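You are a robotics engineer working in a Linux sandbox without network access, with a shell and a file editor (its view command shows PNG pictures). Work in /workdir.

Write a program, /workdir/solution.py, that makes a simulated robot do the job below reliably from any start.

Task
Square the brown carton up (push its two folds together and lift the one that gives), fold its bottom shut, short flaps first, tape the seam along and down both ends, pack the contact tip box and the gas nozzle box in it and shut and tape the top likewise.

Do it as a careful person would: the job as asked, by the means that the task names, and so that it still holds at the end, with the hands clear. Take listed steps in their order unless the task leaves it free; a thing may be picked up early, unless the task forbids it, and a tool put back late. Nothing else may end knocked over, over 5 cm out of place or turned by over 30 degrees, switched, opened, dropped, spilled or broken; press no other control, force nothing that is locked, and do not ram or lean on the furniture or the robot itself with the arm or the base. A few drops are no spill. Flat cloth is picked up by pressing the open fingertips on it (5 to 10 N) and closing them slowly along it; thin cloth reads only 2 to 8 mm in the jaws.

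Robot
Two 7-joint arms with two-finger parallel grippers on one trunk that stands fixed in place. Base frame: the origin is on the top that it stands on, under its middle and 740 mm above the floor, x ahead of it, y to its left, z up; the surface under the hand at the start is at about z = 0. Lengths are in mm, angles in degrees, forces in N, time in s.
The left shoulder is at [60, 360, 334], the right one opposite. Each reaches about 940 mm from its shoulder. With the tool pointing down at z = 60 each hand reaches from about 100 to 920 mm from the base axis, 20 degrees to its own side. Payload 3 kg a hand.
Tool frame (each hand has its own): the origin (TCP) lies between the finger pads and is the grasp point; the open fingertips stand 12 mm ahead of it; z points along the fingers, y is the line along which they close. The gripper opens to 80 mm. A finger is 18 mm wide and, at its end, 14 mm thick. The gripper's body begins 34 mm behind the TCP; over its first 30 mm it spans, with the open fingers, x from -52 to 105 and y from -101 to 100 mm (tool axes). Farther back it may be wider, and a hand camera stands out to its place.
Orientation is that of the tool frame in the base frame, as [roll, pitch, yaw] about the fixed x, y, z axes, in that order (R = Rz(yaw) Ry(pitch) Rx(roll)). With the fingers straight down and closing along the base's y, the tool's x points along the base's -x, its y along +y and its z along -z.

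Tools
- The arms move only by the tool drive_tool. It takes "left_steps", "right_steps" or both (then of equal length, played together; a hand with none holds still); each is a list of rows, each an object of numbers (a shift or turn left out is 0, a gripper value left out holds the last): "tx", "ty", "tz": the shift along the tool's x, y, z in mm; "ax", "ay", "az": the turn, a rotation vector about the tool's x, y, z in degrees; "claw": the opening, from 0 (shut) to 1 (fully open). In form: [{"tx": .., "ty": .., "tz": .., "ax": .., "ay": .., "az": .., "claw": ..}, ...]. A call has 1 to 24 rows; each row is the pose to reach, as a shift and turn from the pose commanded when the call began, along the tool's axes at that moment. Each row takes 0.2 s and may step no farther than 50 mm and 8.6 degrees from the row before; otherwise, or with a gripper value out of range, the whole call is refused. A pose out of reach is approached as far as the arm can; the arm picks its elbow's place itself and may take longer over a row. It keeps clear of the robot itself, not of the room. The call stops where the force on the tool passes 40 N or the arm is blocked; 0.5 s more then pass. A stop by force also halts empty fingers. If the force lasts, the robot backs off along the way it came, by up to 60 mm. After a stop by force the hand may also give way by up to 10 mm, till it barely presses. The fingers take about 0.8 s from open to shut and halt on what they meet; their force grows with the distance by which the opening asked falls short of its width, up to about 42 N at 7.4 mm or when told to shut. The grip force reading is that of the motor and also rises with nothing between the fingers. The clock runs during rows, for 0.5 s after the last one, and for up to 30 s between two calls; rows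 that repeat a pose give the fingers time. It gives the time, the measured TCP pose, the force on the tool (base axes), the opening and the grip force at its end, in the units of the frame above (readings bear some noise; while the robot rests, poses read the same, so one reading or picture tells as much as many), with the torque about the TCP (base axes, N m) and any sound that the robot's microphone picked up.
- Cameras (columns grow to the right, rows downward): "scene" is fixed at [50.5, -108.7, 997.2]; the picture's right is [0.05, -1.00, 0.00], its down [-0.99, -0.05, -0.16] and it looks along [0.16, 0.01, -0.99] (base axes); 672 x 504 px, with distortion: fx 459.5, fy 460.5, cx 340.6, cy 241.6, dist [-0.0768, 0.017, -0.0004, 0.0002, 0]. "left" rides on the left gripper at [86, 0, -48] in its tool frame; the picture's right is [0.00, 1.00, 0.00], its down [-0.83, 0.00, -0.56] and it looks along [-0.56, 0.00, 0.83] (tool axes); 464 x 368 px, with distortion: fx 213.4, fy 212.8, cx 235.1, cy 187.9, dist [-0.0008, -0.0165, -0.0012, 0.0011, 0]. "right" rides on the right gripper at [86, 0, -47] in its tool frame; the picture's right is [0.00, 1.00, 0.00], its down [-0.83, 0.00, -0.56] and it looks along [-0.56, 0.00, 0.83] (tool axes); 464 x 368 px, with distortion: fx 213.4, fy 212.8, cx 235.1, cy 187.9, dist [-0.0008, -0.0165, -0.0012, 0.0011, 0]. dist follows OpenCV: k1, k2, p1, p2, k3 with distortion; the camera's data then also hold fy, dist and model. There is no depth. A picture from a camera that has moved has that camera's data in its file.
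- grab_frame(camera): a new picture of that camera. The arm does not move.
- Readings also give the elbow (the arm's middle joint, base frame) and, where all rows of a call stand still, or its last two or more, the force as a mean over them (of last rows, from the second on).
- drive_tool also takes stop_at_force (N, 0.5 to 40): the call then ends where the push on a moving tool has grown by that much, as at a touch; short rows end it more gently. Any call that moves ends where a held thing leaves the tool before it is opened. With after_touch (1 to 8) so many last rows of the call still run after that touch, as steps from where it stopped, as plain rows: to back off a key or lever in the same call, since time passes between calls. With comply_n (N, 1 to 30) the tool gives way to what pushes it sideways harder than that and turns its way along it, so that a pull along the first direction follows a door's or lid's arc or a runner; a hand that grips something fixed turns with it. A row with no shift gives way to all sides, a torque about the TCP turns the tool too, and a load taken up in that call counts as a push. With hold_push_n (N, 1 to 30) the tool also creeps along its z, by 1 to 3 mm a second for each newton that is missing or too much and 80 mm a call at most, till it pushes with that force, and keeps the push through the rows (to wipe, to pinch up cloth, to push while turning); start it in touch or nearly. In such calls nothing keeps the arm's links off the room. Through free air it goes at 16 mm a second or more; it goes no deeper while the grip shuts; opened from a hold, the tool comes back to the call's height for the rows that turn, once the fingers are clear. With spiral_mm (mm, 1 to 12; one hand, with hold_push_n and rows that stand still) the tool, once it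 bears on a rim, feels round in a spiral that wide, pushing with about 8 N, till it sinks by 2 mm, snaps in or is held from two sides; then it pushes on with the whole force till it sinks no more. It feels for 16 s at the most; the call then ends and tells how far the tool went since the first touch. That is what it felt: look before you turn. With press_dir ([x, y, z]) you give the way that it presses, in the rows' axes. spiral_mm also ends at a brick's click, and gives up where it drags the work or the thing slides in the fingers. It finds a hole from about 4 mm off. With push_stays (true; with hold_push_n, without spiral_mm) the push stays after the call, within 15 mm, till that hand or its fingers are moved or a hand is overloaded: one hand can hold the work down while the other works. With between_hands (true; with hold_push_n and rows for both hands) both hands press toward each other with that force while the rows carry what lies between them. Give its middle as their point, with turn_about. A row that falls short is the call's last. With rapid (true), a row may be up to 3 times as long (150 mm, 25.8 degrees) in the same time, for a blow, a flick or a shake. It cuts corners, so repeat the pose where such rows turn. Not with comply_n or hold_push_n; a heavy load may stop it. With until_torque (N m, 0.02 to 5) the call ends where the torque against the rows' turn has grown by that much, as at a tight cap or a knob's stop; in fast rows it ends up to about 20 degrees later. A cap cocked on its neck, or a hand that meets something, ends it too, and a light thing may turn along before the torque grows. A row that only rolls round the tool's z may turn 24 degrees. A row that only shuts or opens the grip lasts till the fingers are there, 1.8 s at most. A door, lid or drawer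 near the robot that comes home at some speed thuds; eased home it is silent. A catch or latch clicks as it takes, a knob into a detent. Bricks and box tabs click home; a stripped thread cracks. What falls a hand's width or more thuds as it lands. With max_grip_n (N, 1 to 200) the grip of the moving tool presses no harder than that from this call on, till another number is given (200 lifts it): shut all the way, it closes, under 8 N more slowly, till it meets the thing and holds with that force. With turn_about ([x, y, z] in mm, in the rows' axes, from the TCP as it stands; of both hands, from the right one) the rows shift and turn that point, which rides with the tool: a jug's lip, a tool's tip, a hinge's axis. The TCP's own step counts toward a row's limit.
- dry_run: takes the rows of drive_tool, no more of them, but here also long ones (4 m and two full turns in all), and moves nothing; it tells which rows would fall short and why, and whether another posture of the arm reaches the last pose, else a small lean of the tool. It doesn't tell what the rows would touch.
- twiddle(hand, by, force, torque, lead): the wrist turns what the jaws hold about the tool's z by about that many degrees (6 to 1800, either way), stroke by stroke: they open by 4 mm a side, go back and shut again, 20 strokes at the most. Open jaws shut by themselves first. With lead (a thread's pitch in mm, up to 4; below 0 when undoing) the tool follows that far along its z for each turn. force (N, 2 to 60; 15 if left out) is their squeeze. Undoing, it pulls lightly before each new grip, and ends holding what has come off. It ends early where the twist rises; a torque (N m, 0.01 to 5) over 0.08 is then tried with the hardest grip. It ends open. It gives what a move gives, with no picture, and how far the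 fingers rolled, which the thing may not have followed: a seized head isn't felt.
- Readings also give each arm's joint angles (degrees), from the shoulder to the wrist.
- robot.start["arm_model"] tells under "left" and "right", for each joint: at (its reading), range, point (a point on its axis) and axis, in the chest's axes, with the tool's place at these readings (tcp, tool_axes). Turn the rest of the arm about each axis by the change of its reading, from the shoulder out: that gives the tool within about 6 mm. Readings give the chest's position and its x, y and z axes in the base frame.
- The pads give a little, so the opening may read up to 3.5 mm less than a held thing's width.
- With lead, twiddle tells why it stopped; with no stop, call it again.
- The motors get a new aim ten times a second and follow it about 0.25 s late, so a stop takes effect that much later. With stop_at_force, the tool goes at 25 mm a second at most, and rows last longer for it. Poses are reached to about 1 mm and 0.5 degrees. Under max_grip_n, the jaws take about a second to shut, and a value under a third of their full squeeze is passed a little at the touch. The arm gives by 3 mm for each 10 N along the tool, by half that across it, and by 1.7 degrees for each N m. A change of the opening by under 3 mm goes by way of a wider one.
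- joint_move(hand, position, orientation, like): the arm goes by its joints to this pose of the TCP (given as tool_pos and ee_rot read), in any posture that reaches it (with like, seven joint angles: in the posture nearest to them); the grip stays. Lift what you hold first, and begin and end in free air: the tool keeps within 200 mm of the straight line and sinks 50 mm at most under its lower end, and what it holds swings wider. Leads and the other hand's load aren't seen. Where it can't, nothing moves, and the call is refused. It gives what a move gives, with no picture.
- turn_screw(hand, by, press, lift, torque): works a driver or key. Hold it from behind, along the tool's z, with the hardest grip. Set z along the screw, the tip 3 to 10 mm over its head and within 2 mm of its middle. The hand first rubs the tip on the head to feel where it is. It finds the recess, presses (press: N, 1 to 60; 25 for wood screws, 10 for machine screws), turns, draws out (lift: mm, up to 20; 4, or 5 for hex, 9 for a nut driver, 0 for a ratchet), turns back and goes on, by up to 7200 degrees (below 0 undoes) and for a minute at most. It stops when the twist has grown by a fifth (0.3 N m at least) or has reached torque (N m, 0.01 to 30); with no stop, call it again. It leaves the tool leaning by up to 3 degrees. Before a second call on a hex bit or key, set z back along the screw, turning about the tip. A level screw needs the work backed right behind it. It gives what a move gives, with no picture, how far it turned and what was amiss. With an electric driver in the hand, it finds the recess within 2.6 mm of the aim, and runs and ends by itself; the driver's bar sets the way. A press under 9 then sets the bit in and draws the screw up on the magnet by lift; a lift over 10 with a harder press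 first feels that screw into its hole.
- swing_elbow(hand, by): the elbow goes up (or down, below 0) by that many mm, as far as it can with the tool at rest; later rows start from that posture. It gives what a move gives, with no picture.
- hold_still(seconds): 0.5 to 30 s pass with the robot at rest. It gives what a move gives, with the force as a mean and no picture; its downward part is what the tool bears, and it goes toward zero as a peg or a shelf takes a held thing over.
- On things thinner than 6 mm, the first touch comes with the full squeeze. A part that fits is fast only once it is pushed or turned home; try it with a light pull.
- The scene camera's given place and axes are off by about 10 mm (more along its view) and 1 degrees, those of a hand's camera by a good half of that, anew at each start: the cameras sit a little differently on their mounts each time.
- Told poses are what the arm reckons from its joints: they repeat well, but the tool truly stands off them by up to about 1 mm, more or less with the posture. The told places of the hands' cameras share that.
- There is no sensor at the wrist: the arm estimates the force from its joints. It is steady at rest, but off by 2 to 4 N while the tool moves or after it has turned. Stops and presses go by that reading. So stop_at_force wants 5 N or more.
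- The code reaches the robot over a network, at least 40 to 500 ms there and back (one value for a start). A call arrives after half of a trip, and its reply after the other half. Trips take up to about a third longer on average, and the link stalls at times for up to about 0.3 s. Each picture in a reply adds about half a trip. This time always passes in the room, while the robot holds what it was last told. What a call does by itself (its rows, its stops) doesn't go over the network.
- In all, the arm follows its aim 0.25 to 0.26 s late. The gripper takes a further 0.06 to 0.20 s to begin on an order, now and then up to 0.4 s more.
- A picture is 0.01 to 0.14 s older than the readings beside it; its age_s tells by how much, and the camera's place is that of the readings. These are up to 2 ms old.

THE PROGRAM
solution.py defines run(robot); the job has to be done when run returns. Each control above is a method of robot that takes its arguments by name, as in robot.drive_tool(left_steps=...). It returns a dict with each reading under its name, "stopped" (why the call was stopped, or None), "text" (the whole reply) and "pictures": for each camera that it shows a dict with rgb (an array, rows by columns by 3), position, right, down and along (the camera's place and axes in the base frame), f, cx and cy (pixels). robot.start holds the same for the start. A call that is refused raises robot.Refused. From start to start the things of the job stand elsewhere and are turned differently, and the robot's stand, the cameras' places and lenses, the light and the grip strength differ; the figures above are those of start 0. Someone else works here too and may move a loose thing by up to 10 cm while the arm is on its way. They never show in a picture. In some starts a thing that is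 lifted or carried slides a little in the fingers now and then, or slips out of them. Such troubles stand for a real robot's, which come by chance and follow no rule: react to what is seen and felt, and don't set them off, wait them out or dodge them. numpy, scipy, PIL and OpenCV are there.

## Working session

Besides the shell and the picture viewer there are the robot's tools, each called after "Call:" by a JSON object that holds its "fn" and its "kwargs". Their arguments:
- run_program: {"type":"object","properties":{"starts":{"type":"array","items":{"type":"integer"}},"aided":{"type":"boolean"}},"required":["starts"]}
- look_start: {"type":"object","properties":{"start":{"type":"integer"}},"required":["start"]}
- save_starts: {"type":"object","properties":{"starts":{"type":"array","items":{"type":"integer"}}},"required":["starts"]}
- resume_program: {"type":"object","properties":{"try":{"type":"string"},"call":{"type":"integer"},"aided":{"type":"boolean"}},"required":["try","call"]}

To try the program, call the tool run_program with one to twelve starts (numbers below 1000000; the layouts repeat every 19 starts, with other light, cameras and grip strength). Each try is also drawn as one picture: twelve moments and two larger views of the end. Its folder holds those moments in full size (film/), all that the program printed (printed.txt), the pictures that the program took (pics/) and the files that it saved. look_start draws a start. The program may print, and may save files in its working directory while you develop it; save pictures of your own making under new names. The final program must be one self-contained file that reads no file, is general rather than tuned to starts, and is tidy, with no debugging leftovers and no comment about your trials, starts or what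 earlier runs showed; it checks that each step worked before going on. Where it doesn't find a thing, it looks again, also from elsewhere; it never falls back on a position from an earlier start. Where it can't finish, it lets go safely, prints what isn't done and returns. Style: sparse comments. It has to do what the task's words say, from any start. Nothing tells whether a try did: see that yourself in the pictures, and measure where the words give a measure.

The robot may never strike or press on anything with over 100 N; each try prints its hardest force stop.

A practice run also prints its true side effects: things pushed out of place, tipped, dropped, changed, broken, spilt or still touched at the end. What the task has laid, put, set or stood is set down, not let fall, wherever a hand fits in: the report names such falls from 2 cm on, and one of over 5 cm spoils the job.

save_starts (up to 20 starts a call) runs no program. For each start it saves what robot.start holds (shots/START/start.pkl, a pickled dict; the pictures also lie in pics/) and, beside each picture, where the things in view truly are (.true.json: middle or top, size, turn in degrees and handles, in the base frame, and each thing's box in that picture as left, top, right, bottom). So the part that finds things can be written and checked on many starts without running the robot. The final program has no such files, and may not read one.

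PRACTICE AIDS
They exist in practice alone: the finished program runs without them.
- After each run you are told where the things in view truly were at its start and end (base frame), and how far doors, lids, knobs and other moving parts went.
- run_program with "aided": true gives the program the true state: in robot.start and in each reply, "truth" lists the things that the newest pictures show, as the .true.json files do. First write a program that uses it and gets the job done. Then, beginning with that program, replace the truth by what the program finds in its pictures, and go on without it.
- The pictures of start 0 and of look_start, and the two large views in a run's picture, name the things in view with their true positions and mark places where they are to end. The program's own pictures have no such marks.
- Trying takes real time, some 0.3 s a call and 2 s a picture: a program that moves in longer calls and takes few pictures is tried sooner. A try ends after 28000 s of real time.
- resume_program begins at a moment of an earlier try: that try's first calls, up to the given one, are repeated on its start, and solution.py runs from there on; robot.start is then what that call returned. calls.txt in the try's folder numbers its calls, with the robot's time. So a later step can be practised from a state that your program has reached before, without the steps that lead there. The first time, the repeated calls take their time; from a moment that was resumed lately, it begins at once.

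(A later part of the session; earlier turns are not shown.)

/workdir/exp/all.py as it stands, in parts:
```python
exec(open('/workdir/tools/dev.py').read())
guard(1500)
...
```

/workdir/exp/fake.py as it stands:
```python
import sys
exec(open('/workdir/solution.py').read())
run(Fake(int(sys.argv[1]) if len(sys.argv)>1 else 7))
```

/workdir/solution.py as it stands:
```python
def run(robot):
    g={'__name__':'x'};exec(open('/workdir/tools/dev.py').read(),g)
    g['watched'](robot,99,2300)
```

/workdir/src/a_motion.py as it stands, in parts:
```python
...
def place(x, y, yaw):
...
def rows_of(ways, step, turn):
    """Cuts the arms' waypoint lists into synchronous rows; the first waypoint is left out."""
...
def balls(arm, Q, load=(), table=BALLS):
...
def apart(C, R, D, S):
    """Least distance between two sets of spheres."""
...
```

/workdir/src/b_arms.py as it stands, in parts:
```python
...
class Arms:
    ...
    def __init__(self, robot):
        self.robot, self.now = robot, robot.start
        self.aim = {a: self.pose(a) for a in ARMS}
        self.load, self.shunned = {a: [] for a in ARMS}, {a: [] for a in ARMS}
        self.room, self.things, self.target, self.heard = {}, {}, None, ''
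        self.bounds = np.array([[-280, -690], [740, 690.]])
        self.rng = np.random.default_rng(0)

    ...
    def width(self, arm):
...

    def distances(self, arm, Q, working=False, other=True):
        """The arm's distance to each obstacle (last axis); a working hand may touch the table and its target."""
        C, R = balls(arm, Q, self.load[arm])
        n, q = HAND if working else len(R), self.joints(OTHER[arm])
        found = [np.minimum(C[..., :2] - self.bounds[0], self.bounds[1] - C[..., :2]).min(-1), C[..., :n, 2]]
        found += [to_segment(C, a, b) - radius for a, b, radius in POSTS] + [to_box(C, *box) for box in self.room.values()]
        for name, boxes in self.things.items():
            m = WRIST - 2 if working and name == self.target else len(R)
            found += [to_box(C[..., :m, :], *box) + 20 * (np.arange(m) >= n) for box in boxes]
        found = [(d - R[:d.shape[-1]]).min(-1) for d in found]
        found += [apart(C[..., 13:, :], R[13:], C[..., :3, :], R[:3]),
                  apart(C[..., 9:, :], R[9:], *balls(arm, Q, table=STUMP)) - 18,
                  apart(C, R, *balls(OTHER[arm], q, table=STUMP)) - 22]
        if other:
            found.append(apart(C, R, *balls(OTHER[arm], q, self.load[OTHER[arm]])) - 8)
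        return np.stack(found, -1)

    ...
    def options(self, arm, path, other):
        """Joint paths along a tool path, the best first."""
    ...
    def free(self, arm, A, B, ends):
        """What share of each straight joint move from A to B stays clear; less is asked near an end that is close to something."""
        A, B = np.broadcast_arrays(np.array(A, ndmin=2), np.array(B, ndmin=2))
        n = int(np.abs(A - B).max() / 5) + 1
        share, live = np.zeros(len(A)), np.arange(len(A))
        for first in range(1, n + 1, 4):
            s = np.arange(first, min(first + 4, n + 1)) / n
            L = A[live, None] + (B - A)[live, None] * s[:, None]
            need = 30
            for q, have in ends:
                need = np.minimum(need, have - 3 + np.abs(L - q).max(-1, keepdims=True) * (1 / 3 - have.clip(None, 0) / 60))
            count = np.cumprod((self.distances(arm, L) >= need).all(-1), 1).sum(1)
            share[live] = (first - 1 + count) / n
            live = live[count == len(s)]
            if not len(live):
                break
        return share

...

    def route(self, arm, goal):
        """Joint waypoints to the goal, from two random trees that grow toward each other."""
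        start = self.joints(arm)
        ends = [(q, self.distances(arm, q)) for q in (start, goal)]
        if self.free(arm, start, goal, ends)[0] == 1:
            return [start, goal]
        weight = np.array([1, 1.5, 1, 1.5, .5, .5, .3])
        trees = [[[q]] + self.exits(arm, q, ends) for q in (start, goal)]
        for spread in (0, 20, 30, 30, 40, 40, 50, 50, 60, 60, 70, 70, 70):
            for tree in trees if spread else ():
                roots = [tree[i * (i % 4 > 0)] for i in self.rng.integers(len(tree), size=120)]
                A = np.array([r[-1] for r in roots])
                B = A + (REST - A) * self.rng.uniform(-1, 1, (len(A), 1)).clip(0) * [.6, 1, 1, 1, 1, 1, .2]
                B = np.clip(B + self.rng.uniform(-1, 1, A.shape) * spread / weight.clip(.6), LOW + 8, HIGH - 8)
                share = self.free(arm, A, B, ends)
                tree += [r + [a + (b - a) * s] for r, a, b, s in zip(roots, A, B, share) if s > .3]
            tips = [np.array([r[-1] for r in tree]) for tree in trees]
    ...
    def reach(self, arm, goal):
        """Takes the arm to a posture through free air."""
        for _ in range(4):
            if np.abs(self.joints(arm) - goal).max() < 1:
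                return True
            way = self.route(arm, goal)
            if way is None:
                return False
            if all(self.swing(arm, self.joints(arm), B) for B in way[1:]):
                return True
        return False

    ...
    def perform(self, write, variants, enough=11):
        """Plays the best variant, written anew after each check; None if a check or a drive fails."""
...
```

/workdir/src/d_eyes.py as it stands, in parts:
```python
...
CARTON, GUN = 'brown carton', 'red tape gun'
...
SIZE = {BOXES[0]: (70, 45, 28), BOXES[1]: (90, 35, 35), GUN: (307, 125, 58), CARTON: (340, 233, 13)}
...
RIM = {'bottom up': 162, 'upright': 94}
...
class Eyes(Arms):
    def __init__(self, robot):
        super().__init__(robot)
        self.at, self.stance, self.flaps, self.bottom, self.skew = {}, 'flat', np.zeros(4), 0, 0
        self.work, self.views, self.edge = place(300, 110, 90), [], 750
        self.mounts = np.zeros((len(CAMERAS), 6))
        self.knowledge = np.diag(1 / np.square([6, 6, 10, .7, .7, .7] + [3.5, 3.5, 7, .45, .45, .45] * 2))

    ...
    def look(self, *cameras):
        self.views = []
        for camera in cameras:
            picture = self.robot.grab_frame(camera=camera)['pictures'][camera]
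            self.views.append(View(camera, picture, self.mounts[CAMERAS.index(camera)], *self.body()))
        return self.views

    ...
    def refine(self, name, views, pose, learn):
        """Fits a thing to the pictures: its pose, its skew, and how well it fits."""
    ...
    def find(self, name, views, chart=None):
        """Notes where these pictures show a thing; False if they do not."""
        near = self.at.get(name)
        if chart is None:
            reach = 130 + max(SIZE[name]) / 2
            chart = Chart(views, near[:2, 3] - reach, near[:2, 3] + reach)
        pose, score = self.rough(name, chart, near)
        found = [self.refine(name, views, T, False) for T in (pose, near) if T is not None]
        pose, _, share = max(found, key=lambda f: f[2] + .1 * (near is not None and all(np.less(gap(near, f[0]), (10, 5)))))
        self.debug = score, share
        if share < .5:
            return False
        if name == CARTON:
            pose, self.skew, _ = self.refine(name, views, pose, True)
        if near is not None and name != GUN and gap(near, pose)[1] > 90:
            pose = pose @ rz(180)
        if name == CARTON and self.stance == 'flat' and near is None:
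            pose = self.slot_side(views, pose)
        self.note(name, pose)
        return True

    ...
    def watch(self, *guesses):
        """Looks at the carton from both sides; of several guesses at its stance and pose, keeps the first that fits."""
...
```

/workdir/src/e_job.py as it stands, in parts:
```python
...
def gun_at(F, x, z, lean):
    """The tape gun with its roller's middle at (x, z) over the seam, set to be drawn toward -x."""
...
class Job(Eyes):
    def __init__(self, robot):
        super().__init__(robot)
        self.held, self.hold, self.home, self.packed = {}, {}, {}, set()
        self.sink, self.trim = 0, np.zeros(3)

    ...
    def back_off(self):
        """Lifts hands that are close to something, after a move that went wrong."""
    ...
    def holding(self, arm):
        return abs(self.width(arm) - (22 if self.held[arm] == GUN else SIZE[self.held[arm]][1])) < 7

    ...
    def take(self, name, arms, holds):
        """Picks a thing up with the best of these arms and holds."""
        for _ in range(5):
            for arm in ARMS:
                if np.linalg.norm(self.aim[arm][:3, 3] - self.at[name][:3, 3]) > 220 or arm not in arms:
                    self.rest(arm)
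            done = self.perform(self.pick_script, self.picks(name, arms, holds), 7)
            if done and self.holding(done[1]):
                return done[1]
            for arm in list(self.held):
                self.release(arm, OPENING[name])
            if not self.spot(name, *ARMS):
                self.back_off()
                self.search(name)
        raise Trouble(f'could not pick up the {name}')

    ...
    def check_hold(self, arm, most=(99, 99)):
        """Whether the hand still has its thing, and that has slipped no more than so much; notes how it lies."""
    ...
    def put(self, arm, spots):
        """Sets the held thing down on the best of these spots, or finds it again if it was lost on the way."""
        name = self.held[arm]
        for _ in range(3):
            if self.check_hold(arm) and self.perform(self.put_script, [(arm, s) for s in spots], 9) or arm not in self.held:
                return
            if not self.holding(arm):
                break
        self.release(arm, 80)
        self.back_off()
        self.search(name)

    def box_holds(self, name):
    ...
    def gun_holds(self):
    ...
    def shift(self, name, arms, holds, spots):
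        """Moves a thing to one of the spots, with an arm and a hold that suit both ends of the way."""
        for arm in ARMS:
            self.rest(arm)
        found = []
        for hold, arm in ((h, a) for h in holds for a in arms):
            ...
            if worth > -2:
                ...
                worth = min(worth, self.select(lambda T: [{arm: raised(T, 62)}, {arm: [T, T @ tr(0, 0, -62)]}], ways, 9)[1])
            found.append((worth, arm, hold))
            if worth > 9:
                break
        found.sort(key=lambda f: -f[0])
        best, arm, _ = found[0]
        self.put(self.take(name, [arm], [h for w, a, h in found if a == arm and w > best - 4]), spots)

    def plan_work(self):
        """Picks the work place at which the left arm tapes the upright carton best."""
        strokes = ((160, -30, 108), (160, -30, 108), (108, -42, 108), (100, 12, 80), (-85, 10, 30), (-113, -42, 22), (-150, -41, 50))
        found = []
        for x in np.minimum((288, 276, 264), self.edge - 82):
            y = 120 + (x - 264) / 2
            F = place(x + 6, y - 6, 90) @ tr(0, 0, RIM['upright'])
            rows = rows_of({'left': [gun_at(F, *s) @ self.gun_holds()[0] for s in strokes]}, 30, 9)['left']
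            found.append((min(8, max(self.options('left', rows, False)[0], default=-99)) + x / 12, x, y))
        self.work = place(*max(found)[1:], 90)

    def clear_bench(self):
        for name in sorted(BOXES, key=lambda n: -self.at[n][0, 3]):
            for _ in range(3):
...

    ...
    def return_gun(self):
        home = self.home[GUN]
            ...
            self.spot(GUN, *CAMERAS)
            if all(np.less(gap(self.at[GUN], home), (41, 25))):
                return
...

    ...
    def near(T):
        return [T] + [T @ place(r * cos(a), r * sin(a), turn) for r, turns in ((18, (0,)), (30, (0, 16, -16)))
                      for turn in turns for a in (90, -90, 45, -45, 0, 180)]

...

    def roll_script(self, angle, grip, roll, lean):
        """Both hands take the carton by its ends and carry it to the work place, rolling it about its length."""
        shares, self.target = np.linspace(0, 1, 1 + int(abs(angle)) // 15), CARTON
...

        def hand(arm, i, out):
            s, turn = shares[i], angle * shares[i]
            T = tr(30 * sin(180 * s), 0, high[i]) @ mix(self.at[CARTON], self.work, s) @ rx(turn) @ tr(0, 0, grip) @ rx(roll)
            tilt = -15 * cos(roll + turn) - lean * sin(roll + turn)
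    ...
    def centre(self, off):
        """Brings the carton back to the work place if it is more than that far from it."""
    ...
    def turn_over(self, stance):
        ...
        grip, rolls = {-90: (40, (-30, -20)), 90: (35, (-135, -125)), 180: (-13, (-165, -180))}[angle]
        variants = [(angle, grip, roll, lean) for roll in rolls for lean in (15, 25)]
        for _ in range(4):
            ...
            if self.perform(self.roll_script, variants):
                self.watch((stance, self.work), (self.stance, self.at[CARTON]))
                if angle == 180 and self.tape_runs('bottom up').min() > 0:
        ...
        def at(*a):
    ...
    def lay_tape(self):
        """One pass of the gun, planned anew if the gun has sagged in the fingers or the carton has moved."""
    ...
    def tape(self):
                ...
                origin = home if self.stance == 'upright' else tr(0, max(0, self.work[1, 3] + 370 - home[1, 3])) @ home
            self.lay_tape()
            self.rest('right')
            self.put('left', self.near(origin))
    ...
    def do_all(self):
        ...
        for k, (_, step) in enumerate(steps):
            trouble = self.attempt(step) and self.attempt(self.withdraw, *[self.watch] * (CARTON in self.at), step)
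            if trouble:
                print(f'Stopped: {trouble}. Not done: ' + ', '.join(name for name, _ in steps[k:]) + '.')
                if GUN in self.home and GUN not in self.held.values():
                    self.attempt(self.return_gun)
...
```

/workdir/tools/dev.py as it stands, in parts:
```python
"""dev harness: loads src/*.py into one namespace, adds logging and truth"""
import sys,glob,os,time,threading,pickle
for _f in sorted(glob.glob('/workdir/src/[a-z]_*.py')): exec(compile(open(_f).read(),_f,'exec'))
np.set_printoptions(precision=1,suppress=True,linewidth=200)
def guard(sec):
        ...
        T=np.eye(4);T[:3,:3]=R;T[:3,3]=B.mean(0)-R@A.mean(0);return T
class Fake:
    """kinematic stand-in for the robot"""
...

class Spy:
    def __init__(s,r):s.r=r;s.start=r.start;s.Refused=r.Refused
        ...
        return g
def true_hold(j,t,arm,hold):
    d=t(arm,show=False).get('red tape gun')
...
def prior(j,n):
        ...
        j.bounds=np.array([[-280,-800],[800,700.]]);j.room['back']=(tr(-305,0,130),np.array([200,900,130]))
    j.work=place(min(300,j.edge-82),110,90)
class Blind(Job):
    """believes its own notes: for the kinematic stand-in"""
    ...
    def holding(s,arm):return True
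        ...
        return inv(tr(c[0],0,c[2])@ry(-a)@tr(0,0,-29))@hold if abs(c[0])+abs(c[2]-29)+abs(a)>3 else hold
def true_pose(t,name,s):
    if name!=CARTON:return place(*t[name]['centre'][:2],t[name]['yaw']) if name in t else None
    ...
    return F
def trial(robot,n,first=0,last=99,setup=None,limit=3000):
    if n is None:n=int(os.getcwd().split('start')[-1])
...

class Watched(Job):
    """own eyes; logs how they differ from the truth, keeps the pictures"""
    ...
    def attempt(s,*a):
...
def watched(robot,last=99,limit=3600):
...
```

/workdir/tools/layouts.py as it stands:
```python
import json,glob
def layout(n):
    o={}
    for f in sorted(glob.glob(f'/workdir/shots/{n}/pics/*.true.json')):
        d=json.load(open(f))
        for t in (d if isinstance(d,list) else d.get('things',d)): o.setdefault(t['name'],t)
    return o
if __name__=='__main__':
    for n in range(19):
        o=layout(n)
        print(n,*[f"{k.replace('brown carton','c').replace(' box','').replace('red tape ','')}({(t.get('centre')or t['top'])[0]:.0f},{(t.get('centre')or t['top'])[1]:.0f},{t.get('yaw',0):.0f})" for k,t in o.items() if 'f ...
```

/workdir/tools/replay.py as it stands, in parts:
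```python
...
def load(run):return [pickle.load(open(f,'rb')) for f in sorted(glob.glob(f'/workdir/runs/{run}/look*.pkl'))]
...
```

```bash
cd /workdir; python3 - <<'E'
def sub(f,a,b):
    s=open(f).read();assert s.count(a)==1,(a,s.count(a));open(f,'w').write(s.replace(a,b))
sub('src/d_eyes.py',"found = [self.refine(name, views, T, False) for T in (pose, near) if T is not None]",
    "found = [self.refine(name, views, T, False) for T in ([pose] if near is None else [pose, near] if score > .3 else [near])]")
sub('src/d_eyes.py',"self.work, self.views, self.edge = place(300, 110, 90), [], 750","self.views = []")
sub('src/b_arms.py',"self.bounds = np.array([[-280, -690], [740, 690.]])","self.bounds, self.edge = np.array([[-280, -690], [740, 690.]]), 750")
sub('src/b_arms.py',"        if other:\n            found.append(apart(","        if len(self.load[arm]) and not working:\n            found.append(self.edge - C[..., len(BALLS):, 0].mean(-1))\n        if other:\n            found.append(apart(")
sub('src/b_arms.py','''"""The arm's distance to each obstacle (last axis); a working hand may touch the table and its target."""''',
 '''"""The arm's distance to each obstacle (last axis), and its load's from the bench's edge.

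        A working hand may touch the bench and its target."""''')
J='src/e_job.py'
sub(J,"self.sink, self.trim = 0, np.zeros(3)","self.sink, self.trim, self.places, self.work = 0, np.zeros(3), {}, None")
sub(J,"        return abs(self.width(arm) - (22 if self.held[arm] == GUN else SIZE[self.held[arm]][1])) < 7",
      "        return 15 < self.width(arm) < (30 if self.held[arm] == GUN else 52)")
sub(J,'''            found.append((worth, arm, hold))
            if worth > 9:
                break
        found.sort(key=lambda f: -f[0])
        best, arm, _ = found[0]
        self.put(self.take(name, [arm], [h for w, a, h in found if a == arm and w > best - 4]), spots)
''','''            found.append((worth - len(found) / len(arms) * .7, arm, hold))
            if worth > 6:
                break
        found.sort(key=lambda f: -f[0])
        best, arm, _ = found[0]
        self.put(self.take(name, [arm], [h for w, a, h in found if a == arm and w > best - 1.5]), spots)
''')
s=open(J).read();a=s.index("    def plan_work(self):");b=s.index("    def clear_bench(self):")
s=s[:a]+'''    def plan_work(self):
        """Picks for each stance of the carton the place at which the left arm tapes it best."""
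        strokes = ((155, -20, 108), (155, -20, 108), (112, -30, 122), (95, 20, 80), (-100, 10, 32), (-122, -15, 22), (-140, -40, 22))
        for stance in ('upright', 'bottom up'):
            found = []
            for x in np.minimum((288, 276, 264), self.edge - 82):
                y = 120 + (x - 264) / 2
                F = place(x + 6, y - 6, 90) @ tr(0, 0, RIM[stance])
                rows = rows_of({'left': [gun_at(F, *s) @ self.gun_holds()[0] for s in strokes]}, 30, 9)['left']
                found.append((min(8, max(self.options('left', rows, False)[0], default=-99)) + x / 12, x, y))
            self.work = self.places[stance] = place(*max(found)[1:], 90)

'''+s[b:]
open(J,'w').write(s)
sub(J,"((18, (0,)), (30, (0, 16, -16)))","((18, (0,)), (36, (0,)), (28, (16, -16)))")
sub(J,"home), (41, 25)","home), (44, 25)")
sub(J,'''        for _ in range(4):
            if self.stance == stance:
                return
            if angle == 180:
                self.centre(15)
            if self.perform(self.roll_script, variants):''','''        for off in (12, 5, 5, 5):
            if self.stance == stance:
                return
            if angle == 180:
                self.centre(off)
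            if self.perform(self.roll_script, variants):''')
sub(J,"variants = [(angle, grip, roll, lean) for roll in rolls for lean in (15, 25)]","variants = [(self.places[stance], angle, grip, roll, lean) for roll in rolls for lean in (15, 25)]")
sub(J,"def roll_script(self, angle, grip, roll, lean):","def roll_script(self, goal, angle, grip, roll, lean):")
sub(J,"carry it to the work place, rolling","carry it to the goal, rolling")
sub(J,"@ mix(self.at[CARTON], self.work, s) @ rx(turn)","@ mix(self.at[CARTON], goal, s) @ rx(turn)")
sub(J,"self.watch((stance, self.work), (self.stance, self.at[CARTON]))","self.watch((stance, self.places[stance]), (self.stance, self.at[CARTON]))")
sub(J,"self.sink, self.trim, self.places, self.work = 0, np.zeros(3), {}, None\n","""self.sink, self.trim, self.places = 0, np.zeros(3), {}

    @property
    def work(self):
        return self.places['upright' if self.stance == 'upright' else 'bottom up']
""")
sub(J,"self.work = self.places[stance] = place","self.places[stance] = place")
sub(J,'''        for _ in range(3):
            self.trim, self.sink, self.heard = np.zeros(3), 0, ''
            if self.check_hold('left') and self.perform(self.tape_script, variants, 7):
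                self.flaps[:] = 90
                return
            if self.aim['right'][2, 3] < RIM[self.stance] + 60 or not self.holding('left'):
                break
        self.back_off()
''','''        grasp = self.hold['left']
        for _ in range(3):
            self.trim, self.sink, self.heard = np.zeros(3), 0, ''
            if not self.check_hold('left') or any(np.greater(gap(grasp, self.hold['left']), (16, 10))):
                return
            if self.perform(self.tape_script, variants, 7):
                self.flaps[:] = 90
                return
            if self.aim['right'][2, 3] < RIM[self.stance] + 60:
                return
''')
sub(J,"        for _ in range(5):\n            self.centre(12)","        for _ in range(6):\n            self.centre(12)")
sub(J,"            self.lay_tape()\n","            self.attempt(self.lay_tape)\n            self.back_off()\n")
sub(J,"            trouble = self.attempt(step) and self.attempt(self.withdraw, *[self.watch] * (CARTON in self.at), step)\n",
"""            trouble = self.attempt(step)
            for _ in range(2):
                trouble = trouble and self.attempt(self.withdraw, *[self.watch] * (CARTON in self.at), step)
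""")
sub('tools/dev.py',"    j.work=place(min(300,j.edge-82),110,90)\n","")
E
grep -n "self.work" src/*.py | cut -c1-120; (timeout 560 python3 exp/all.py 0,2,6,8,16,1,3,4,5 > /tmp/a.txt 2>&1 &  timeout 560 python3 exp/all.py 7,9,10,11,12,13,14,15,17,18 > /tmp/b.txt 2>&1; wait); cat /tmp/a.txt /tmp/b.txt | cut -c1-420
```

```text
src/e_job.py:164:        return to_box(corners, tr(290, 55), [140, 405, 50]).min() < 0 or to_box(corners, self.work, [10
src/e_job.py:345:        via = tr(0, -min(60, 4 * gap(start, self.work)[1])) @ mix(start, self.work, .6)
src/e_job.py:347:                {arm: at(start, -1), 'step': 4}, {arm: [at(via, -1), at(self.work, -1)], 'step': 8, 'tu
src/e_job.py:348:                {arm: [at(self.work, 40), at(self.work, 100)], 'step': 15}]
src/e_job.py:353:            if any(np.greater(gap(self.at[CARTON], self.work), (off, off / 3))):
src/e_job.py:356:                    self.note(CARTON, self.work)
src/e_job.py:504:                origin = home if self.stance == 'upright' else tr(0, max(0, self.work[1, 3] + 370 - hom
0 | | pickr:4 putr:9 | pickl:13 putl:13 pickr:13 putr:13 | dragl:12 squarelr:6 | rolllr:14 | shortl:8 shortr:11 first_longlr:14 second_longr:13 | pickl:4 tapelr:13 putl:10 | rolllr:11 | pickr:14 packr:14 pickl:14 packl:7 | shortl:5 shortr:14 first_longlr:14 second_longr:13 | pickl:10 tapelr:5 putl:10 | pickr:13 putr:3 | sim 825 cpu 53 288.0
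2 | | pickr:9 putr:12 | pickl:14 putl:14 pickl:13 putl:14 | dragl:14 squarelr:6 | rolllr:14 | shortl:8 shortr:11 first_longlr:14 second_longr:13 | pickl:14 tapelr:8 putl:14 | rolllr:10 | pickl:14 packl:12 pickl:14 packl:7 | shortl:5 shortr:14 first_longlr:14 second_longr:13 | pickl:14 tapelr:14 putl:14 | pickr:14 putr:11 | sim 790 cpu 41 288.0
6 | | pickr:8 putr:12 | pickl:14 putl:14 ["left row 4/8 c1 leeway 9 [(1, 'post0', 24), (4, 'post1', 24)]"] pickl:1 putl:13 | dragl:14 squarelr:6 | rolllr:14 | shortl:8 shortr:11 first_longlr:14 second_longr:13 | pickl:14 tapelr:8 putl:14 | rolllr:10 | pickl:14 packl:12 pickl:14 packl:7 | shortl:5 shortr:14 first_longlr:14 second_longr:13 | pickl:14 tapelr:12 putl:14 | pickr:14 putr:9 | sim 794 cpu 47 288.0
8 | | pickr:4 putr:9 | pickr:14 putr:14 pickl:9 putl:9 | dragl:12 squarelr:6 | rolllr:14 | shortl:8 shortr:11 first_longlr:14 second_longr:13 | pickl:14 tapelr:9 putl:14 | rolllr:7 | pickr:14 packr:14 pickl:9 packl:5 | shortr:7 shortr:14 first_longlr:13 second_longr:13 | pickl:14 tapelr:7 putl:14 | pickr:13 putr:7 | sim 842 cpu 52 264.0
16 | | pickr:11 putr:12 | pickl:9 putl:13 pickl:8 putl:12 | dragl:14 squarelr:6 | rolllr:14 | shortl:8 shortr:11 first_longlr:14 second_longr:13 | pickl:14 tapelr:8 putl:14 | rolllr:10 | pickl:14 packl:12 pickl:14 packl:7 | shortl:5 shortr:14 first_longlr:14 second_longr:13 | pickl:14 tapelr:14 putl:14 | pickr:14 putr:10 | sim 825 cpu 36 288.0
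1 | | | pickr:9 putr:9 | dragr:13 squarelr:5 | rolllr:8 | shortl:7 shortr:9 first_longlr:14 second_longr:13 | pickl:7 tapelr:8 putl:6 | rolllr:8 | pickr:11 packr:13 packr:12 packr:12 packr:11 TROUBLE no free way for the arms sim 428 cpu 47 273.0
3 | | | pickr:10 putr:10 pickl:8 putl:14 | dragr:11 squarelr:6 | rolllr:12 | shortl:8 shortr:11 first_longlr:14 second_longr:13 | pickl:13 tapelr:13 putl:14 | rolllr:11 | pickr:9 packr:13 pickl:9 packl:7 | shortr:7 shortr:14 first_longlr:14 second_longr:13 | pickl:14 tapelr:14 putl:13 | | sim 733 cpu 36 288.0
!!! LIMIT left [  53.   42. -101.  154. -163.  -37.   93.]
4 | | | pickr:14 putr:10 | dragr:12 squarelr:6 | rolllr:8 | shortl:7 shortr:9 first_longlr:14 second_longr:13 | pickl:7 tapelr:8 putl:6 | rolllr:8 | pickl:11 packl:12 pickr:10 packr:13 packr:13 | shortr:7 shortr:14 first_longlr:14 second_longr:13 | pickl:9 tapelr:11 tapelr:9 tapelr:8 tapelr:5 putl:6 putl:6 putl:4 putl:4 TROUBLE no free way for the arms sim 676 cpu 73 273.0
5 | | | pickl:13 putl:14 pickl:14 putl:6 | dragr:13 squarelr:6 | rolllr:12 | shortl:8 shortr:11 first_longlr:14 second_longr:13 | pickl:14 tapelr:9 putl:14 | rolllr:10 | pickl:13 packl:13 pickr:12 packr:14 | shortr:7 shortr:14 first_longlr:14 second_longr:13 | pickl:14 tapelr:14 putl:14 | | sim 720 cpu 30 288.0
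7 | | | pickl:6 putl:12 putl:12 ["right row 4/8 c0 leeway 1 [(0, 'post1', 26), (8, 'post0', 29)]"] pickr:1 putr:9 | dragr:13 squarelr:6 | rolllr:12 | shortl:8 shortr:11 first_longlr:14 second_longr:13 | pickl:13 tapelr:13 putl:14 | rolllr:11 | pickr:12 packr:13 pickr:7 packr:13 | shortr:7 shortr:14 first_longlr:15 second_longr:13 | pickl:14 tapelr:14 putl:12 | | sim 748 cpu 56 288.0
9 | | | pickr:14 putr:9 pickl:8 putl:9 | dragr:14 squarelr:6 | rolllr:12 | shortl:8 shortr:11 first_longlr:14 second_longr:13 | pickl:13 tapelr:13 putl:14 | rolllr:11 | pickr:9 packr:14 pickl:9 packl:7 | shortr:7 shortr:14 first_longlr:14 second_longr:13 | pickl:14 tapelr:14 putl:12 | | sim 749 cpu 51 288.0
10 | | | pickl:14 putl:12 pickl:14 putl:6 | dragr:14 squarelr:6 | rolllr:12 | shortl:8 shortr:11 first_longlr:14 second_longr:13 | pickl:13 tapelr:13 putl:14 | rolllr:11 | pickl:13 packl:13 pickr:12 packr:14 | shortr:7 shortr:14 first_longlr:14 second_longr:13 | pickl:14 tapelr:14 putl:12 | | sim 751 cpu 49 288.0
11 | | | pickl:9 putl:14 pickl:14 putl:6 | dragr:14 squarelr:6 | rolllr:9 | shortl:8 shortr:11 first_longlr:14 second_longr:13 | pickl:14 tapelr:13 putl:14 | rolllr:7 | pickl:13 packl:13 pickr:12 packr:14 | shortr:7 shortr:14 first_longlr:14 second_longr:13 | pickl:14 tapelr:14 putl:13 | | sim 760 cpu 42 288.0
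12 | | | pickr:14 putr:10 pickl:8 putl:13 | dragr:14 squarelr:6 | rolllr:12 | shortl:8 shortr:11 first_longlr:14 second_longr:13 | pickl:13 tapelr:13 putl:14 | rolllr:11 | pickr:9 packr:14 pickl:13 packl:7 | shortr:7 shortr:14 first_longlr:14 second_longr:13 | pickl:14 tapelr:14 putl:12 | | sim 756 cpu 46 288.0
13 | | | pickl:14 putl:13 pickr:14 putr:9 | dragr:13 squarelr:6 | rolllr:9 | shortl:8 shortr:11 first_longlr:14 second_longr:13 | pickl:14 tapelr:8 putl:14 | rolllr:7 | pickl:13 packl:13 pickr:9 packr:14 | shortr:7 shortr:14 first_longlr:14 second_longr:13 | pickl:14 tapelr:14 putl:14 | | sim 735 cpu 31 288.0
14 | | | pickl:13 putl:11 pickl:14 putl:6 | dragr:14 squarelr:6 | rolllr:12 | shortl:8 shortr:11 first_longlr:14 second_longr:13 | pickl:13 tapelr:13 putl:14 | rolllr:11 | pickl:12 packl:13 pickr:12 packr:14 | shortr:7 shortr:14 first_longlr:14 second_longr:13 | pickl:14 tapelr:14 putl:12 | | sim 762 cpu 31 288.0
15 | | | pickr:14 putr:9 pickl:10 putl:14 | dragr:13 squarelr:6 | rolllr:12 | shortl:8 shortr:11 first_longlr:14 second_longr:13 | pickl:13 tapelr:13 putl:12 | rolllr:11 | pickr:9 packr:14 pickl:13 packl:7 | shortr:7 shortr:14 first_longlr:14 second_longr:13 | pickl:14 tapelr:14 putl:13 | | sim 760 cpu 41 288.0
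17 | | | pickl:13 putl:14 pickr:10 putr:10 | dragr:12 squarelr:6 | rolllr:6 | shortl:8 shortr:11 first_longlr:14 second_longr:13 | pickl:14 tapelr:8 putl:14 | rolllr:7 | pickr:9 packr:13 pickl:13 packl:7 | shortr:7 shortr:14 first_longlr:14 second_longr:13 | pickl:14 tapelr:14 putl:14 | | sim 724 cpu 35 288.0
18 | | | pickr:14 putr:10 pickl:14 putl:14 | dragr:11 squarelr:6 | rolllr:9 | shortl:8 shortr:11 first_longlr:14 second_longr:13 | pickl:14 tapelr:11 putl:14 | rolllr:7 | pickl:13 packl:13 pickr:9 packr:13 | shortr:7 shortr:14 first_longlr:14 second_longr:13 | pickl:14 tapelr:14 putl:14 | | sim 742 cpu 27 288.0
```

```bash
cd /workdir; cat > tools/sub.py <<'E'
def sub(f,a,b):
    f={'a':'a_motion','b':'b_arms','c':'c_vision','d':'d_eyes','e':'e_job'}.get(f) and '/workdir/src/%s.py'%{'a':'a_motion','b':'b_arms','c':'c_vision','d':'d_eyes','e':'e_job'}[f] or f
    s=open(f).read();assert s.count(a)==1,(a,s.count(a));open(f,'w').write(s.replace(a,b))
E
python3 - <<'E'
exec(open('/workdir/tools/sub.py').read())
sub('b',"        if len(self.load[arm]) and not working:\n            found.append(self.edge - C[..., len(BALLS):, 0].mean(-1))\n","")
sub('b','''"""The arm's distance to each obstacle (last axis), and its load's from the bench's edge.

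        A working hand may touch the bench and its target."""''','''"""The arm's distance to each obstacle (last axis); a working hand may touch the bench and its target."""''')
sub('b',"""        if other:
            found.append(apart(C, R, *balls(OTHER[arm], q, self.load[OTHER[arm]])) - 8)
""","""        if other:
            found.append(apart(C, R, *balls(OTHER[arm], q, self.load[OTHER[arm]])) - 8)
        if inside:
            found.append(self.edge - C[..., len(BALLS):, 0].mean(-1))
""")
sub('b',"def distances(self, arm, Q, working=False, other=True):","def distances(self, arm, Q, working=False, other=True, inside=False):")
sub('b',"a working hand may touch the bench and its target.\"\"\"","a working hand may touch the bench and its target.\n\n        With `inside`, the bench's edge counts as an obstacle to what the hand holds.\"\"\"")
sub('b',"""            need = 30
            for q, have in ends:""","""            need = 30
            for q, have, inside in ends:""")
sub('b',"(self.distances(arm, L) >= need)","(self.distances(arm, L, inside=inside) >= need)")
sub('b',"ends = [(q, self.distances(arm, q)) for q in (start, goal)]","ends = [(q, self.distances(arm, q, inside=inside), inside) for q in (start, goal)]")
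sub('b',"def route(self, arm, goal):","def route(self, arm, goal, inside=False):")
sub('b',"for spread in (0, 20, 30, 30, 40, 40, 50, 50, 60, 60, 70, 70, 70):","for spread in (0, 20, 30, 30, 40, 40, 50, 50, 60, 60, 70, 70, 70)[:7 if inside else None]:")
sub('b',"way = self.route(arm, goal)\n","way = len(self.load[arm]) and self.route(arm, goal, True) or self.route(arm, goal)\n")
sub('b','"""Takes the arm to a posture through free air."""','"""Takes the arm to a posture through free air; a load stays over the bench if it can."""')
E
(timeout 560 python3 exp/all.py 1,7 > /tmp/a.txt 2>&1 &  timeout 560 python3 exp/all.py 4,0 > /tmp/b.txt 2>&1; wait); cat /tmp/a.txt /tmp/b.txt | cut -c1-420
```

```text
1 | | | pickr:9 putr:9 | dragr:13 squarelr:5 | rolllr:8 | shortl:7 shortr:9 first_longlr:14 second_longr:13 | pickl:7 tapelr:8 putl:6 | rolllr:8 | pickr:11 packr:13 pickl:7 packl:6 | shortl:4 shortr:14 first_longlr:14 second_longr:13 | pickl:9 tapelr:11 putl:7 | | sim 723 cpu 37 273.0
7 | | | pickl:6 putl:12 putl:12 ["right row 4/8 c0 leeway 1 [(0, 'post1', 26), (8, 'post0', 29)]"] pickr:1 putr:9 | dragr:13 squarelr:6 | rolllr:12 | shortl:8 shortr:11 first_longlr:14 second_longr:13 | pickl:13 tapelr:13 putl:14 | rolllr:11 | pickr:12 packr:13 pickr:7 packr:13 | shortr:7 shortr:14 first_longlr:15 second_longr:13 | pickl:14 tapelr:14 putl:12 | | sim 741 cpu 49 288.0
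4 | | | pickr:14 putr:10 | dragr:12 squarelr:6 | rolllr:8 | shortl:7 shortr:9 first_longlr:14 second_longr:13 | pickl:7 tapelr:8 putl:6 | rolllr:8 | pickl:11 packl:12 pickr:10 packr:13 | shortr:7 shortr:14 first_longlr:15 second_longr:13 | pickl:9 tapelr:11 putl:7 | | sim 716 cpu 28 273.0
0 | | pickr:4 putr:9 | pickl:13 putl:13 pickr:13 putr:13 | dragl:12 squarelr:6 | rolllr:14 | shortl:8 shortr:11 first_longlr:14 second_longr:13 | pickl:4 tapelr:13 putl:10 | rolllr:11 | pickr:14 packr:14 pickl:14 packl:7 | shortl:5 shortr:14 first_longlr:14 second_longr:13 | pickl:10 tapelr:5 putl:10 | pickr:13 putr:3 | sim 825 cpu 41 288.0
```

```bash
cd /workdir; cat > tools/build.py <<'E'
import sys,glob,re
src='\n\n'.join(open(f).read().strip('\n')+'\n' for f in sorted(glob.glob('/workdir/src/[a-z]_*.py')))
if sys.argv[1]=='final':
    src=re.sub(r'^ *self\.debug = .*\n','',src,flags=re.M)
else:
    d=open('/workdir/tools/dev.py').read()
    cut=lambda a,b:d[d.index(a):d.index(b) if b else None]
    src+='\nimport sys,glob,os,time,threading,pickle\n'+cut('np.set_printoptions','class Fake')+cut('class Spy','def true_hold')+cut('def true_pose','def trial')+cut('class Watched',None)
    src+='def run(robot):watched(robot,%s,%s)\n'%tuple(sys.argv[2:4])
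open('/workdir/solution.py','w').write(src);compile(src,'s','exec');print(len(src.split('\n')),'lines')
E
python3 tools/build.py dev 99 3000; python3 -c "
import solution"; sed -n 7,12p tools/dev.py | cut -c1-400
```

```text
1761 lines
    t=threading.Timer(sec,bite);t.daemon=True;t.start()
def log(s,arms,tag=''):
    r=s.now
    for a in arms:
        print(f"{r['time']:.0f} {tag}{a[0]} p{np.round(r[a+'_tool_pos']).astype(int)} lag{s.lag(a)} {gap(s.pose(a),s.aim[a])[1]:.1f}d F{np.round(s.force(a)).astype(int)} w{s.width(a):.0f} q{np.round(s.joints(a)).astype(int)}",(r['stopped'] or '')[:95],*[f'{k}:{v}' for k,v in r.items() if not k.startswith(('left','right','chest','time','text','stop','truth','pictures'))])
def patch():
```

Call:
{"fn": "run_program", "kwargs": {"starts": [45,38,46,58,55,50], "aided": true}}

```text
start 45: the program ran to its end; ended at 33 s after 27 calls; force stops 0; side effects: none; picture: runs/048_start45/film.png
truly, at the start (base frame, mm): contact tip box middle [154.0, -220.0, 14.0], turned 167.0 degrees; brown carton inside top [196.0, 168.0, 74.0], turned 21.0 degrees; gas nozzle box middle [101.0, -29.0, 18.0], turned -88.0 degrees; red tape gun middle [246.0, 475.0, 29.0], turned 180.0 degrees; brown carton back top flap middle [283.0, 331.0, 11.0], turned to 0.0 degrees (shut 90.0, open 0.0); brown carton back wall middle [312.0, 255.0, 11.0], turned to 178.0 degrees (shut 90.0, open 0.0); brown carton right bottom flap middle [368.0, 194.0, 4.0], turned to -0.0 degrees (shut 90.0, open 0.0); brown carton back bottom flap middle [342.0, 180.0, 11.0], turned to 0.0 degrees (shut 90.0, open 0.0); brown carton left top flap middle [126.0, 266.0, 8.0], turned to 0.0 degrees (shut 90.0, open 0.0)
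truly, at the end (base frame, mm): contact tip box middle [154.0, -220.0, 14.0], turned 167.0 degrees; brown carton inside top [196.0, 168.0, 74.0], turned 21.0 degrees; gas nozzle box middle [101.0, -29.0, 18.0], turned -88.0 degrees; brown carton back bottom flap middle [342.0, 180.0, 11.0], turned to 0.0 degrees (shut 90.0, open 0.0); brown carton right bottom flap middle [368.0, 194.0, 4.0], turned to -0.0 degrees (shut 90.0, open 0.0); brown carton back wall middle [312.0, 255.0, 11.0], turned to 178.0 degrees (shut 90.0, open 0.0); brown carton back top flap middle [283.0, 331.0, 11.0], turned to 0.0 degrees (shut 90.0, open 0.0); brown carton front bottom flap middle [211.0, 129.0, 2.0], turned to 0.0 degrees (shut 90.0, open 0.0)
truly, parts that move: brown carton back top flap turns from 90 (shut) to 0 (open) degrees: 0 at the start, 0 to 0 on the way, 0 at the end; brown carton back wall turns from 90 (shut) to 0 (open) degrees: 178 at the start, 178 to 178 on the way, 178 at the end; brown carton right bottom flap turns from 90 (shut) to 0 (open) degrees: -0 at the start, -0 to -0 on the way, -0 at the end; brown carton back bottom flap turns from 90 (shut) to 0 (open) degrees: 0 at the start, 0 to 0 on the way, 0 at the end; brown carton left top flap turns from 90 (shut) to 0 (open) degrees: 0 at the start, 0 to 0 on the way, 0 at the end; brown carton right wall turns from 90 (shut) to 0 (open) degrees: 2 at the start, 2 to 2 on the way, 2 at the end; brown carton front bottom flap turns from 90 (shut) to 0 (open) degrees: 0 at the start, 0 to 0 on the way, 0 at the end
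CRASH NameError("name 'flat_from' is not defined")

start 38: the program ran to its end; ended at 39 s after 27 calls; force stops 0; side effects: none; picture: runs/048_start38/film.png
truly, at the start (base frame, mm): brown carton middle [163.0, -194.0, 2.0], turned -65.0 degrees; contact tip box middle [228.0, 131.0, 14.0], turned -118.0 degrees; brown carton inside top [127.0, -211.0, 74.0], turned -65.0 degrees; gas nozzle box middle [312.0, 36.0, 18.0], turned 96.0 degrees; leaflet middle [545.0, -143.0, 128.0], turned -84.0 degrees; red tape gun middle [150.0, -508.0, 29.0], turned -9.0 degrees; brown carton back wall middle [222.0, -321.0, 11.0], turned to 178.0 degrees (shut 90.0, open 0.0); brown carton back top flap middle [296.0, -286.0, 11.0], turned to 0.0 degrees (shut 90.0, open 0.0); brown carton back bottom flap middle [149.0, -356.0, 11.0], turned to 0.0 degrees (shut 90.0, open 0.0); brown carton front top flap middle [236.0, -160.0, 2.0], turned to 0.0 degrees (shut 90.0, open 0.0)
truly, at the end (base frame, mm): brown carton middle [163.0, -194.0, 2.0], turned -65.0 degrees; contact tip box middle [228.0, 131.0, 14.0], turned -118.0 degrees; brown carton inside top [127.0, -211.0, 74.0], turned -65.0 degrees; gas nozzle box middle [312.0, 36.0, 18.0], turned 96.0 degrees; leaflet middle [545.0, -143.0, 128.0], turned -84.0 degrees; brown carton back top flap middle [296.0, -286.0, 11.0], turned to 0.0 degrees (shut 90.0, open 0.0); brown carton front top flap middle [236.0, -160.0, 2.0], turned to 0.0 degrees (shut 90.0, open 0.0); brown carton left top flap middle [220.0, -134.0, 8.0], turned to 0.0 degrees (shut 90.0, open 0.0); brown carton back wall middle [222.0, -321.0, 11.0], turned to 178.0 degrees (shut 90.0, open 0.0)
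truly, parts that move: brown carton back wall turns from 90 (shut) to 0 (open) degrees: 178 at the start, 178 to 178 on the way, 178 at the end; brown carton back top flap turns from 90 (shut) to 0 (open) degrees: 0 at the start, 0 to 0 on the way, 0 at the end; brown carton back bottom flap turns from 90 (shut) to 0 (open) degrees: 0 at the start, 0 to 0 on the way, 0 at the end; brown carton front top flap turns from 90 (shut) to 0 (open) degrees: 0 at the start, 0 to 0 on the way, 0 at the end; brown carton right top flap turns from 90 (shut) to 0 (open) degrees: -0 at the start, -0 to -0 on the way, -0 at the end; brown carton left top flap turns from 90 (shut) to 0 (open) degrees: 0 at the start, 0 to 0 on the way, 0 at the end
CRASH NameError("name 'flat_from' is not defined")

start 46: the program ran to its end; ended at 34 s after 27 calls; force stops 0; side effects: none; picture: runs/048_start46/film.png
truly, at the start (base frame, mm): contact tip box middle [357.0, 13.0, 14.0], turned 70.0 degrees; brown carton inside top [59.0, -186.0, 74.0], turned -84.0 degrees; gas nozzle box middle [130.0, 36.0, 18.0], turned 38.0 degrees; leaflet middle [555.0, -158.0, 128.0], turned -104.0 degrees; red tape gun middle [139.0, -520.0, 29.0], turned 3.0 degrees; brown carton back top flap middle [195.0, -312.0, 11.0], turned to 0.0 degrees (shut 90.0, open 0.0); brown carton back wall middle [114.0, -321.0, 11.0], turned to 178.0 degrees (shut 90.0, open 0.0); brown carton left top flap middle [172.0, -143.0, 8.0], turned to 0.0 degrees (shut 90.0, open 0.0); brown carton front top flap middle [180.0, -173.0, 2.0], turned to 0.0 degrees (shut 90.0, open 0.0); brown carton back bottom flap middle [34.0, -330.0, 11.0], turned to 0.0 degrees (shut 90.0, open 0.0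)
truly, at the end (base frame, mm): contact tip box middle [357.0, 13.0, 14.0], turned 70.0 degrees; brown carton inside top [59.0, -186.0, 74.0], turned -84.0 degrees; gas nozzle box middle [130.0, 36.0, 18.0], turned 38.0 degrees; leaflet middle [555.0, -158.0, 128.0], turned -104.0 degrees
truly, parts that move: brown carton back top flap turns from 90 (shut) to 0 (open) degrees: 0 at the start, 0 to 0 on the way, 0 at the end; brown carton back wall turns from 90 (shut) to 0 (open) degrees: 178 at the start, 178 to 178 on the way, 178 at the end; brown carton left top flap turns from 90 (shut) to 0 (open) degrees: 0 at the start, 0 to 0 on the way, 0 at the end; brown carton front top flap turns from 90 (shut) to 0 (open) degrees: 0 at the start, 0 to 0 on the way, 0 at the end; brown carton back bottom flap turns from 90 (shut) to 0 (open) degrees: 0 at the start, 0 to 0 on the way, 0 at the end
CRASH NameError("name 'flat_from' is not defined")

start 58: the program ran to its end; ended at 39 s after 27 calls; force stops 0; side effects: none; picture: runs/048_start58/film.png
truly, at the start (base frame, mm): brown carton middle [248.0, 112.0, 2.0], turned 87.0 degrees; contact tip box middle [249.0, -139.0, 14.0], turned 136.0 degrees; brown carton inside top [287.0, 109.0, 74.0], turned 87.0 degrees; gas nozzle box middle [96.0, -111.0, 18.0], turned 31.0 degrees; brown carton back bottom flap middle [336.0, 247.0, 11.0], turned to 0.0 degrees (shut 90.0, open 0.0); brown carton back wall middle [255.0, 251.0, 11.0], turned to 178.0 degrees (shut 90.0, open 0.0); brown carton front bottom flap middle [329.0, 107.0, 2.0], turned to 0.0 degrees (shut 90.0, open 0.0); brown carton left bottom flap middle [323.0, 77.0, 8.0], turned to 0.0 degrees (shut 90.0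, open 0.0); brown carton back top flap middle [174.0, 255.0, 11.0], turned to 0.0 degrees (shut 90.0, open 0.0); brown carton left wall middle [246.0, 81.0, 8.0], turned to 2.0 degrees (shut 90.0, open 0.0)
truly, at the end (base frame, mm): brown carton middle [248.0, 112.0, 2.0], turned 87.0 degrees; contact tip box middle [249.0, -139.0, 14.0], turned 136.0 degrees; brown carton inside top [287.0, 109.0, 74.0], turned 87.0 degrees; gas nozzle box middle [96.0, -111.0, 18.0], turned 31.0 degrees; brown carton back bottom flap middle [336.0, 247.0, 11.0], turned to 0.0 degrees (shut 90.0, open 0.0); brown carton front bottom flap middle [329.0, 107.0, 2.0], turned to 0.0 degrees (shut 90.0, open 0.0); brown carton left bottom flap middle [323.0, 77.0, 8.0], turned to 0.0 degrees (shut 90.0, open 0.0); brown carton back wall middle [255.0, 251.0, 11.0], turned to 178.0 degrees (shut 90.0, open 0.0); brown carton left wall middle [246.0, 81.0, 8.0], turned to 2.0 degrees (shut 90.0, open 0.0)
truly, parts that move: brown carton back bottom flap turns from 90 (shut) to 0 (open) degrees: 0 at the start, 0 to 0 on the way, 0 at the end; brown carton back wall turns from 90 (shut) to 0 (open) degrees: 178 at the start, 178 to 178 on the way, 178 at the end; brown carton front bottom flap turns from 90 (shut) to 0 (open) degrees: 0 at the start, 0 to 0 on the way, 0 at the end; brown carton left bottom flap turns from 90 (shut) to 0 (open) degrees: 0 at the start, 0 to 0 on the way, 0 at the end; brown carton back top flap turns from 90 (shut) to 0 (open) degrees: 0 at the start, 0 to 0 on the way, 0 at the end; brown carton left wall turns from 90 (shut) to 0 (open) degrees: 2 at the start, 2 to 2 on the way, 2 at the end
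CRASH NameError("name 'flat_from' is not defined")

start 55: the program ran to its end; ended at 34 s after 27 calls; force stops 0; side effects: none; picture: runs/048_start55/film.png
truly, at the start (base frame, mm): brown carton middle [353.0, 46.0, 2.0], turned 163.0 degrees; contact tip box middle [297.0, -134.0, 14.0], turned -72.0 degrees; brown carton inside top [365.0, 84.0, 74.0], turned 163.0 degrees; gas nozzle box middle [420.0, -169.0, 18.0], turned 137.0 degrees; brown carton left bottom flap middle [405.0, 111.0, 8.0], turned to 0.0 degrees (shut 90.0, open 0.0); brown carton front bottom flap middle [377.0, 124.0, 2.0], turned to 0.0 degrees (shut 90.0, open 0.0); brown carton left wall middle [382.0, 37.0, 8.0], turned to 2.0 degrees (shut 90.0, open 0.0); brown carton left top flap middle [359.0, -37.0, 8.0], turned to 0.0 degrees (shut 90.0, open 0.0); brown carton back bottom flap middle [244.0, 166.0, 11.0], turned to 0.0 degrees (shut 90.0, open 0.0); brown carton front top flap middle [329.0, -31.0, 2.0], turned to 0.0 degrees (shut 90.0, open 0.0)
truly, at the end (base frame, mm): brown carton middle [353.0, 46.0, 2.0], turned 163.0 degrees; contact tip box middle [297.0, -134.0, 14.0], turned -72.0 degrees; brown carton inside top [365.0, 84.0, 74.0], turned 163.0 degrees; gas nozzle box middle [420.0, -169.0, 18.0], turned 137.0 degrees; brown carton left bottom flap middle [405.0, 111.0, 8.0], turned to 0.0 degrees (shut 90.0, open 0.0); brown carton front bottom flap middle [377.0, 124.0, 2.0], turned to 0.0 degrees (shut 90.0, open 0.0); brown carton back bottom flap middle [244.0, 166.0, 11.0], turned to 0.0 degrees (shut 90.0, open 0.0); brown carton left wall middle [382.0, 37.0, 8.0], turned to 2.0 degrees (shut 90.0, open 0.0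); brown carton left top flap middle [359.0, -37.0, 8.0], turned to 0.0 degrees (shut 90.0, open 0.0); brown carton front top flap middle [329.0, -31.0, 2.0], turned to 0.0 degrees (shut 90.0, open 0.0); red tape gun middle [308.0, 404.0, 29.0], turned 161.0 degrees; brown carton back wall middle [220.0, 88.0, 11.0], turned to 178.0 degrees (shut 90.0, open 0.0)
truly, parts that move: brown carton left bottom flap turns from 90 (shut) to 0 (open) degrees: 0 at the start, 0 to 0 on the way, 0 at the end; brown carton front bottom flap turns from 90 (shut) to 0 (open) degrees: 0 at the start, 0 to 0 on the way, 0 at the end; brown carton left wall turns from 90 (shut) to 0 (open) degrees: 2 at the start, 2 to 2 on the way, 2 at the end; brown carton left top flap turns from 90 (shut) to 0 (open) degrees: 0 at the start, 0 to 0 on the way, 0 at the end; brown carton back bottom flap turns from 90 (shut) to 0 (open) degrees: 0 at the start, 0 to 0 on the way, 0 at the end; brown carton front top flap turns from 90 (shut) to 0 (open) degrees: 0 at the start, 0 to 0 on the way, 0 at the end; brown carton back wall turns from 90 (shut) to 0 (open) degrees: 178 at the start, 178 to 178 on the way, 178 at the end
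CRASH NameError("name 'flat_from' is not defined")

start 50: the program ran to its end; ended at 35 s after 27 calls; force stops 0; side effects: none; picture: runs/048_start50/film.png
truly, at the start (base frame, mm): contact tip box middle [378.0, -155.0, 14.0], turned 23.0 degrees; brown carton inside top [194.0, 160.0, 74.0], turned 10.0 degrees; gas nozzle box middle [146.0, -80.0, 18.0], turned -98.0 degrees; red tape gun middle [246.0, 475.0, 29.0], turned 180.0 degrees; brown carton right bottom flap middle [367.0, 152.0, 4.0], turned to -0.0 degrees (shut 90.0, open 0.0); brown carton back bottom flap middle [338.0, 143.0, 11.0], turned to 0.0 degrees (shut 90.0, open 0.0); brown carton back top flap middle [311.0, 303.0, 11.0], turned to 0.0 degrees (shut 90.0, open 0.0); brown carton right wall middle [355.0, 228.0, 4.0], turned to 2.0 degrees (shut 90.0, open 0.0); brown carton back wall middle [325.0, 223.0, 11.0], turned to 178.0 degrees (shut 90.0, open 0.0); brown carton front bottom flap middle [201.0, 119.0, 2.0], turned to 0.0 degrees (shut 90.0, open 0.0)
truly, at the end (base frame, mm): contact tip box middle [378.0, -155.0, 14.0], turned 23.0 degrees; brown carton inside top [194.0, 160.0, 74.0], turned 10.0 degrees; gas nozzle box middle [146.0, -80.0, 18.0], turned -98.0 degrees; brown carton back wall middle [325.0, 223.0, 11.0], turned to 178.0 degrees (shut 90.0, open 0.0); brown carton back bottom flap middle [338.0, 143.0, 11.0], turned to 0.0 degrees (shut 90.0, open 0.0); brown carton right wall middle [355.0, 228.0, 4.0], turned to 2.0 degrees (shut 90.0, open 0.0); brown carton right bottom flap middle [367.0, 152.0, 4.0], turned to -0.0 degrees (shut 90.0, open 0.0); brown carton back top flap middle [311.0, 303.0, 11.0], turned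 to 0.0 degrees (shut 90.0, open 0.0)
truly, parts that move: brown carton right bottom flap turns from 90 (shut) to 0 (open) degrees: -0 at the start, -0 to -0 on the way, -0 at the end; brown carton back bottom flap turns from 90 (shut) to 0 (open) degrees: 0 at the start, 0 to 0 on the way, 0 at the end; brown carton back top flap turns from 90 (shut) to 0 (open) degrees: 0 at the start, 0 to 0 on the way, 0 at the end; brown carton right wall turns from 90 (shut) to 0 (open) degrees: 2 at the start, 2 to 2 on the way, 2 at the end; brown carton back wall turns from 90 (shut) to 0 (open) degrees: 178 at the start, 178 to 178 on the way, 178 at the end; brown carton front bottom flap turns from 90 (shut) to 0 (open) degrees: 0 at the start, 0 to 0 on the way, 0 at the end; brown carton right top flap turns from 90 (shut) to 0 (open) degrees: -0 at the start, -0 to -0 on the way, -0 at the end
CRASH NameError("name 'flat_from' is not defined")
```

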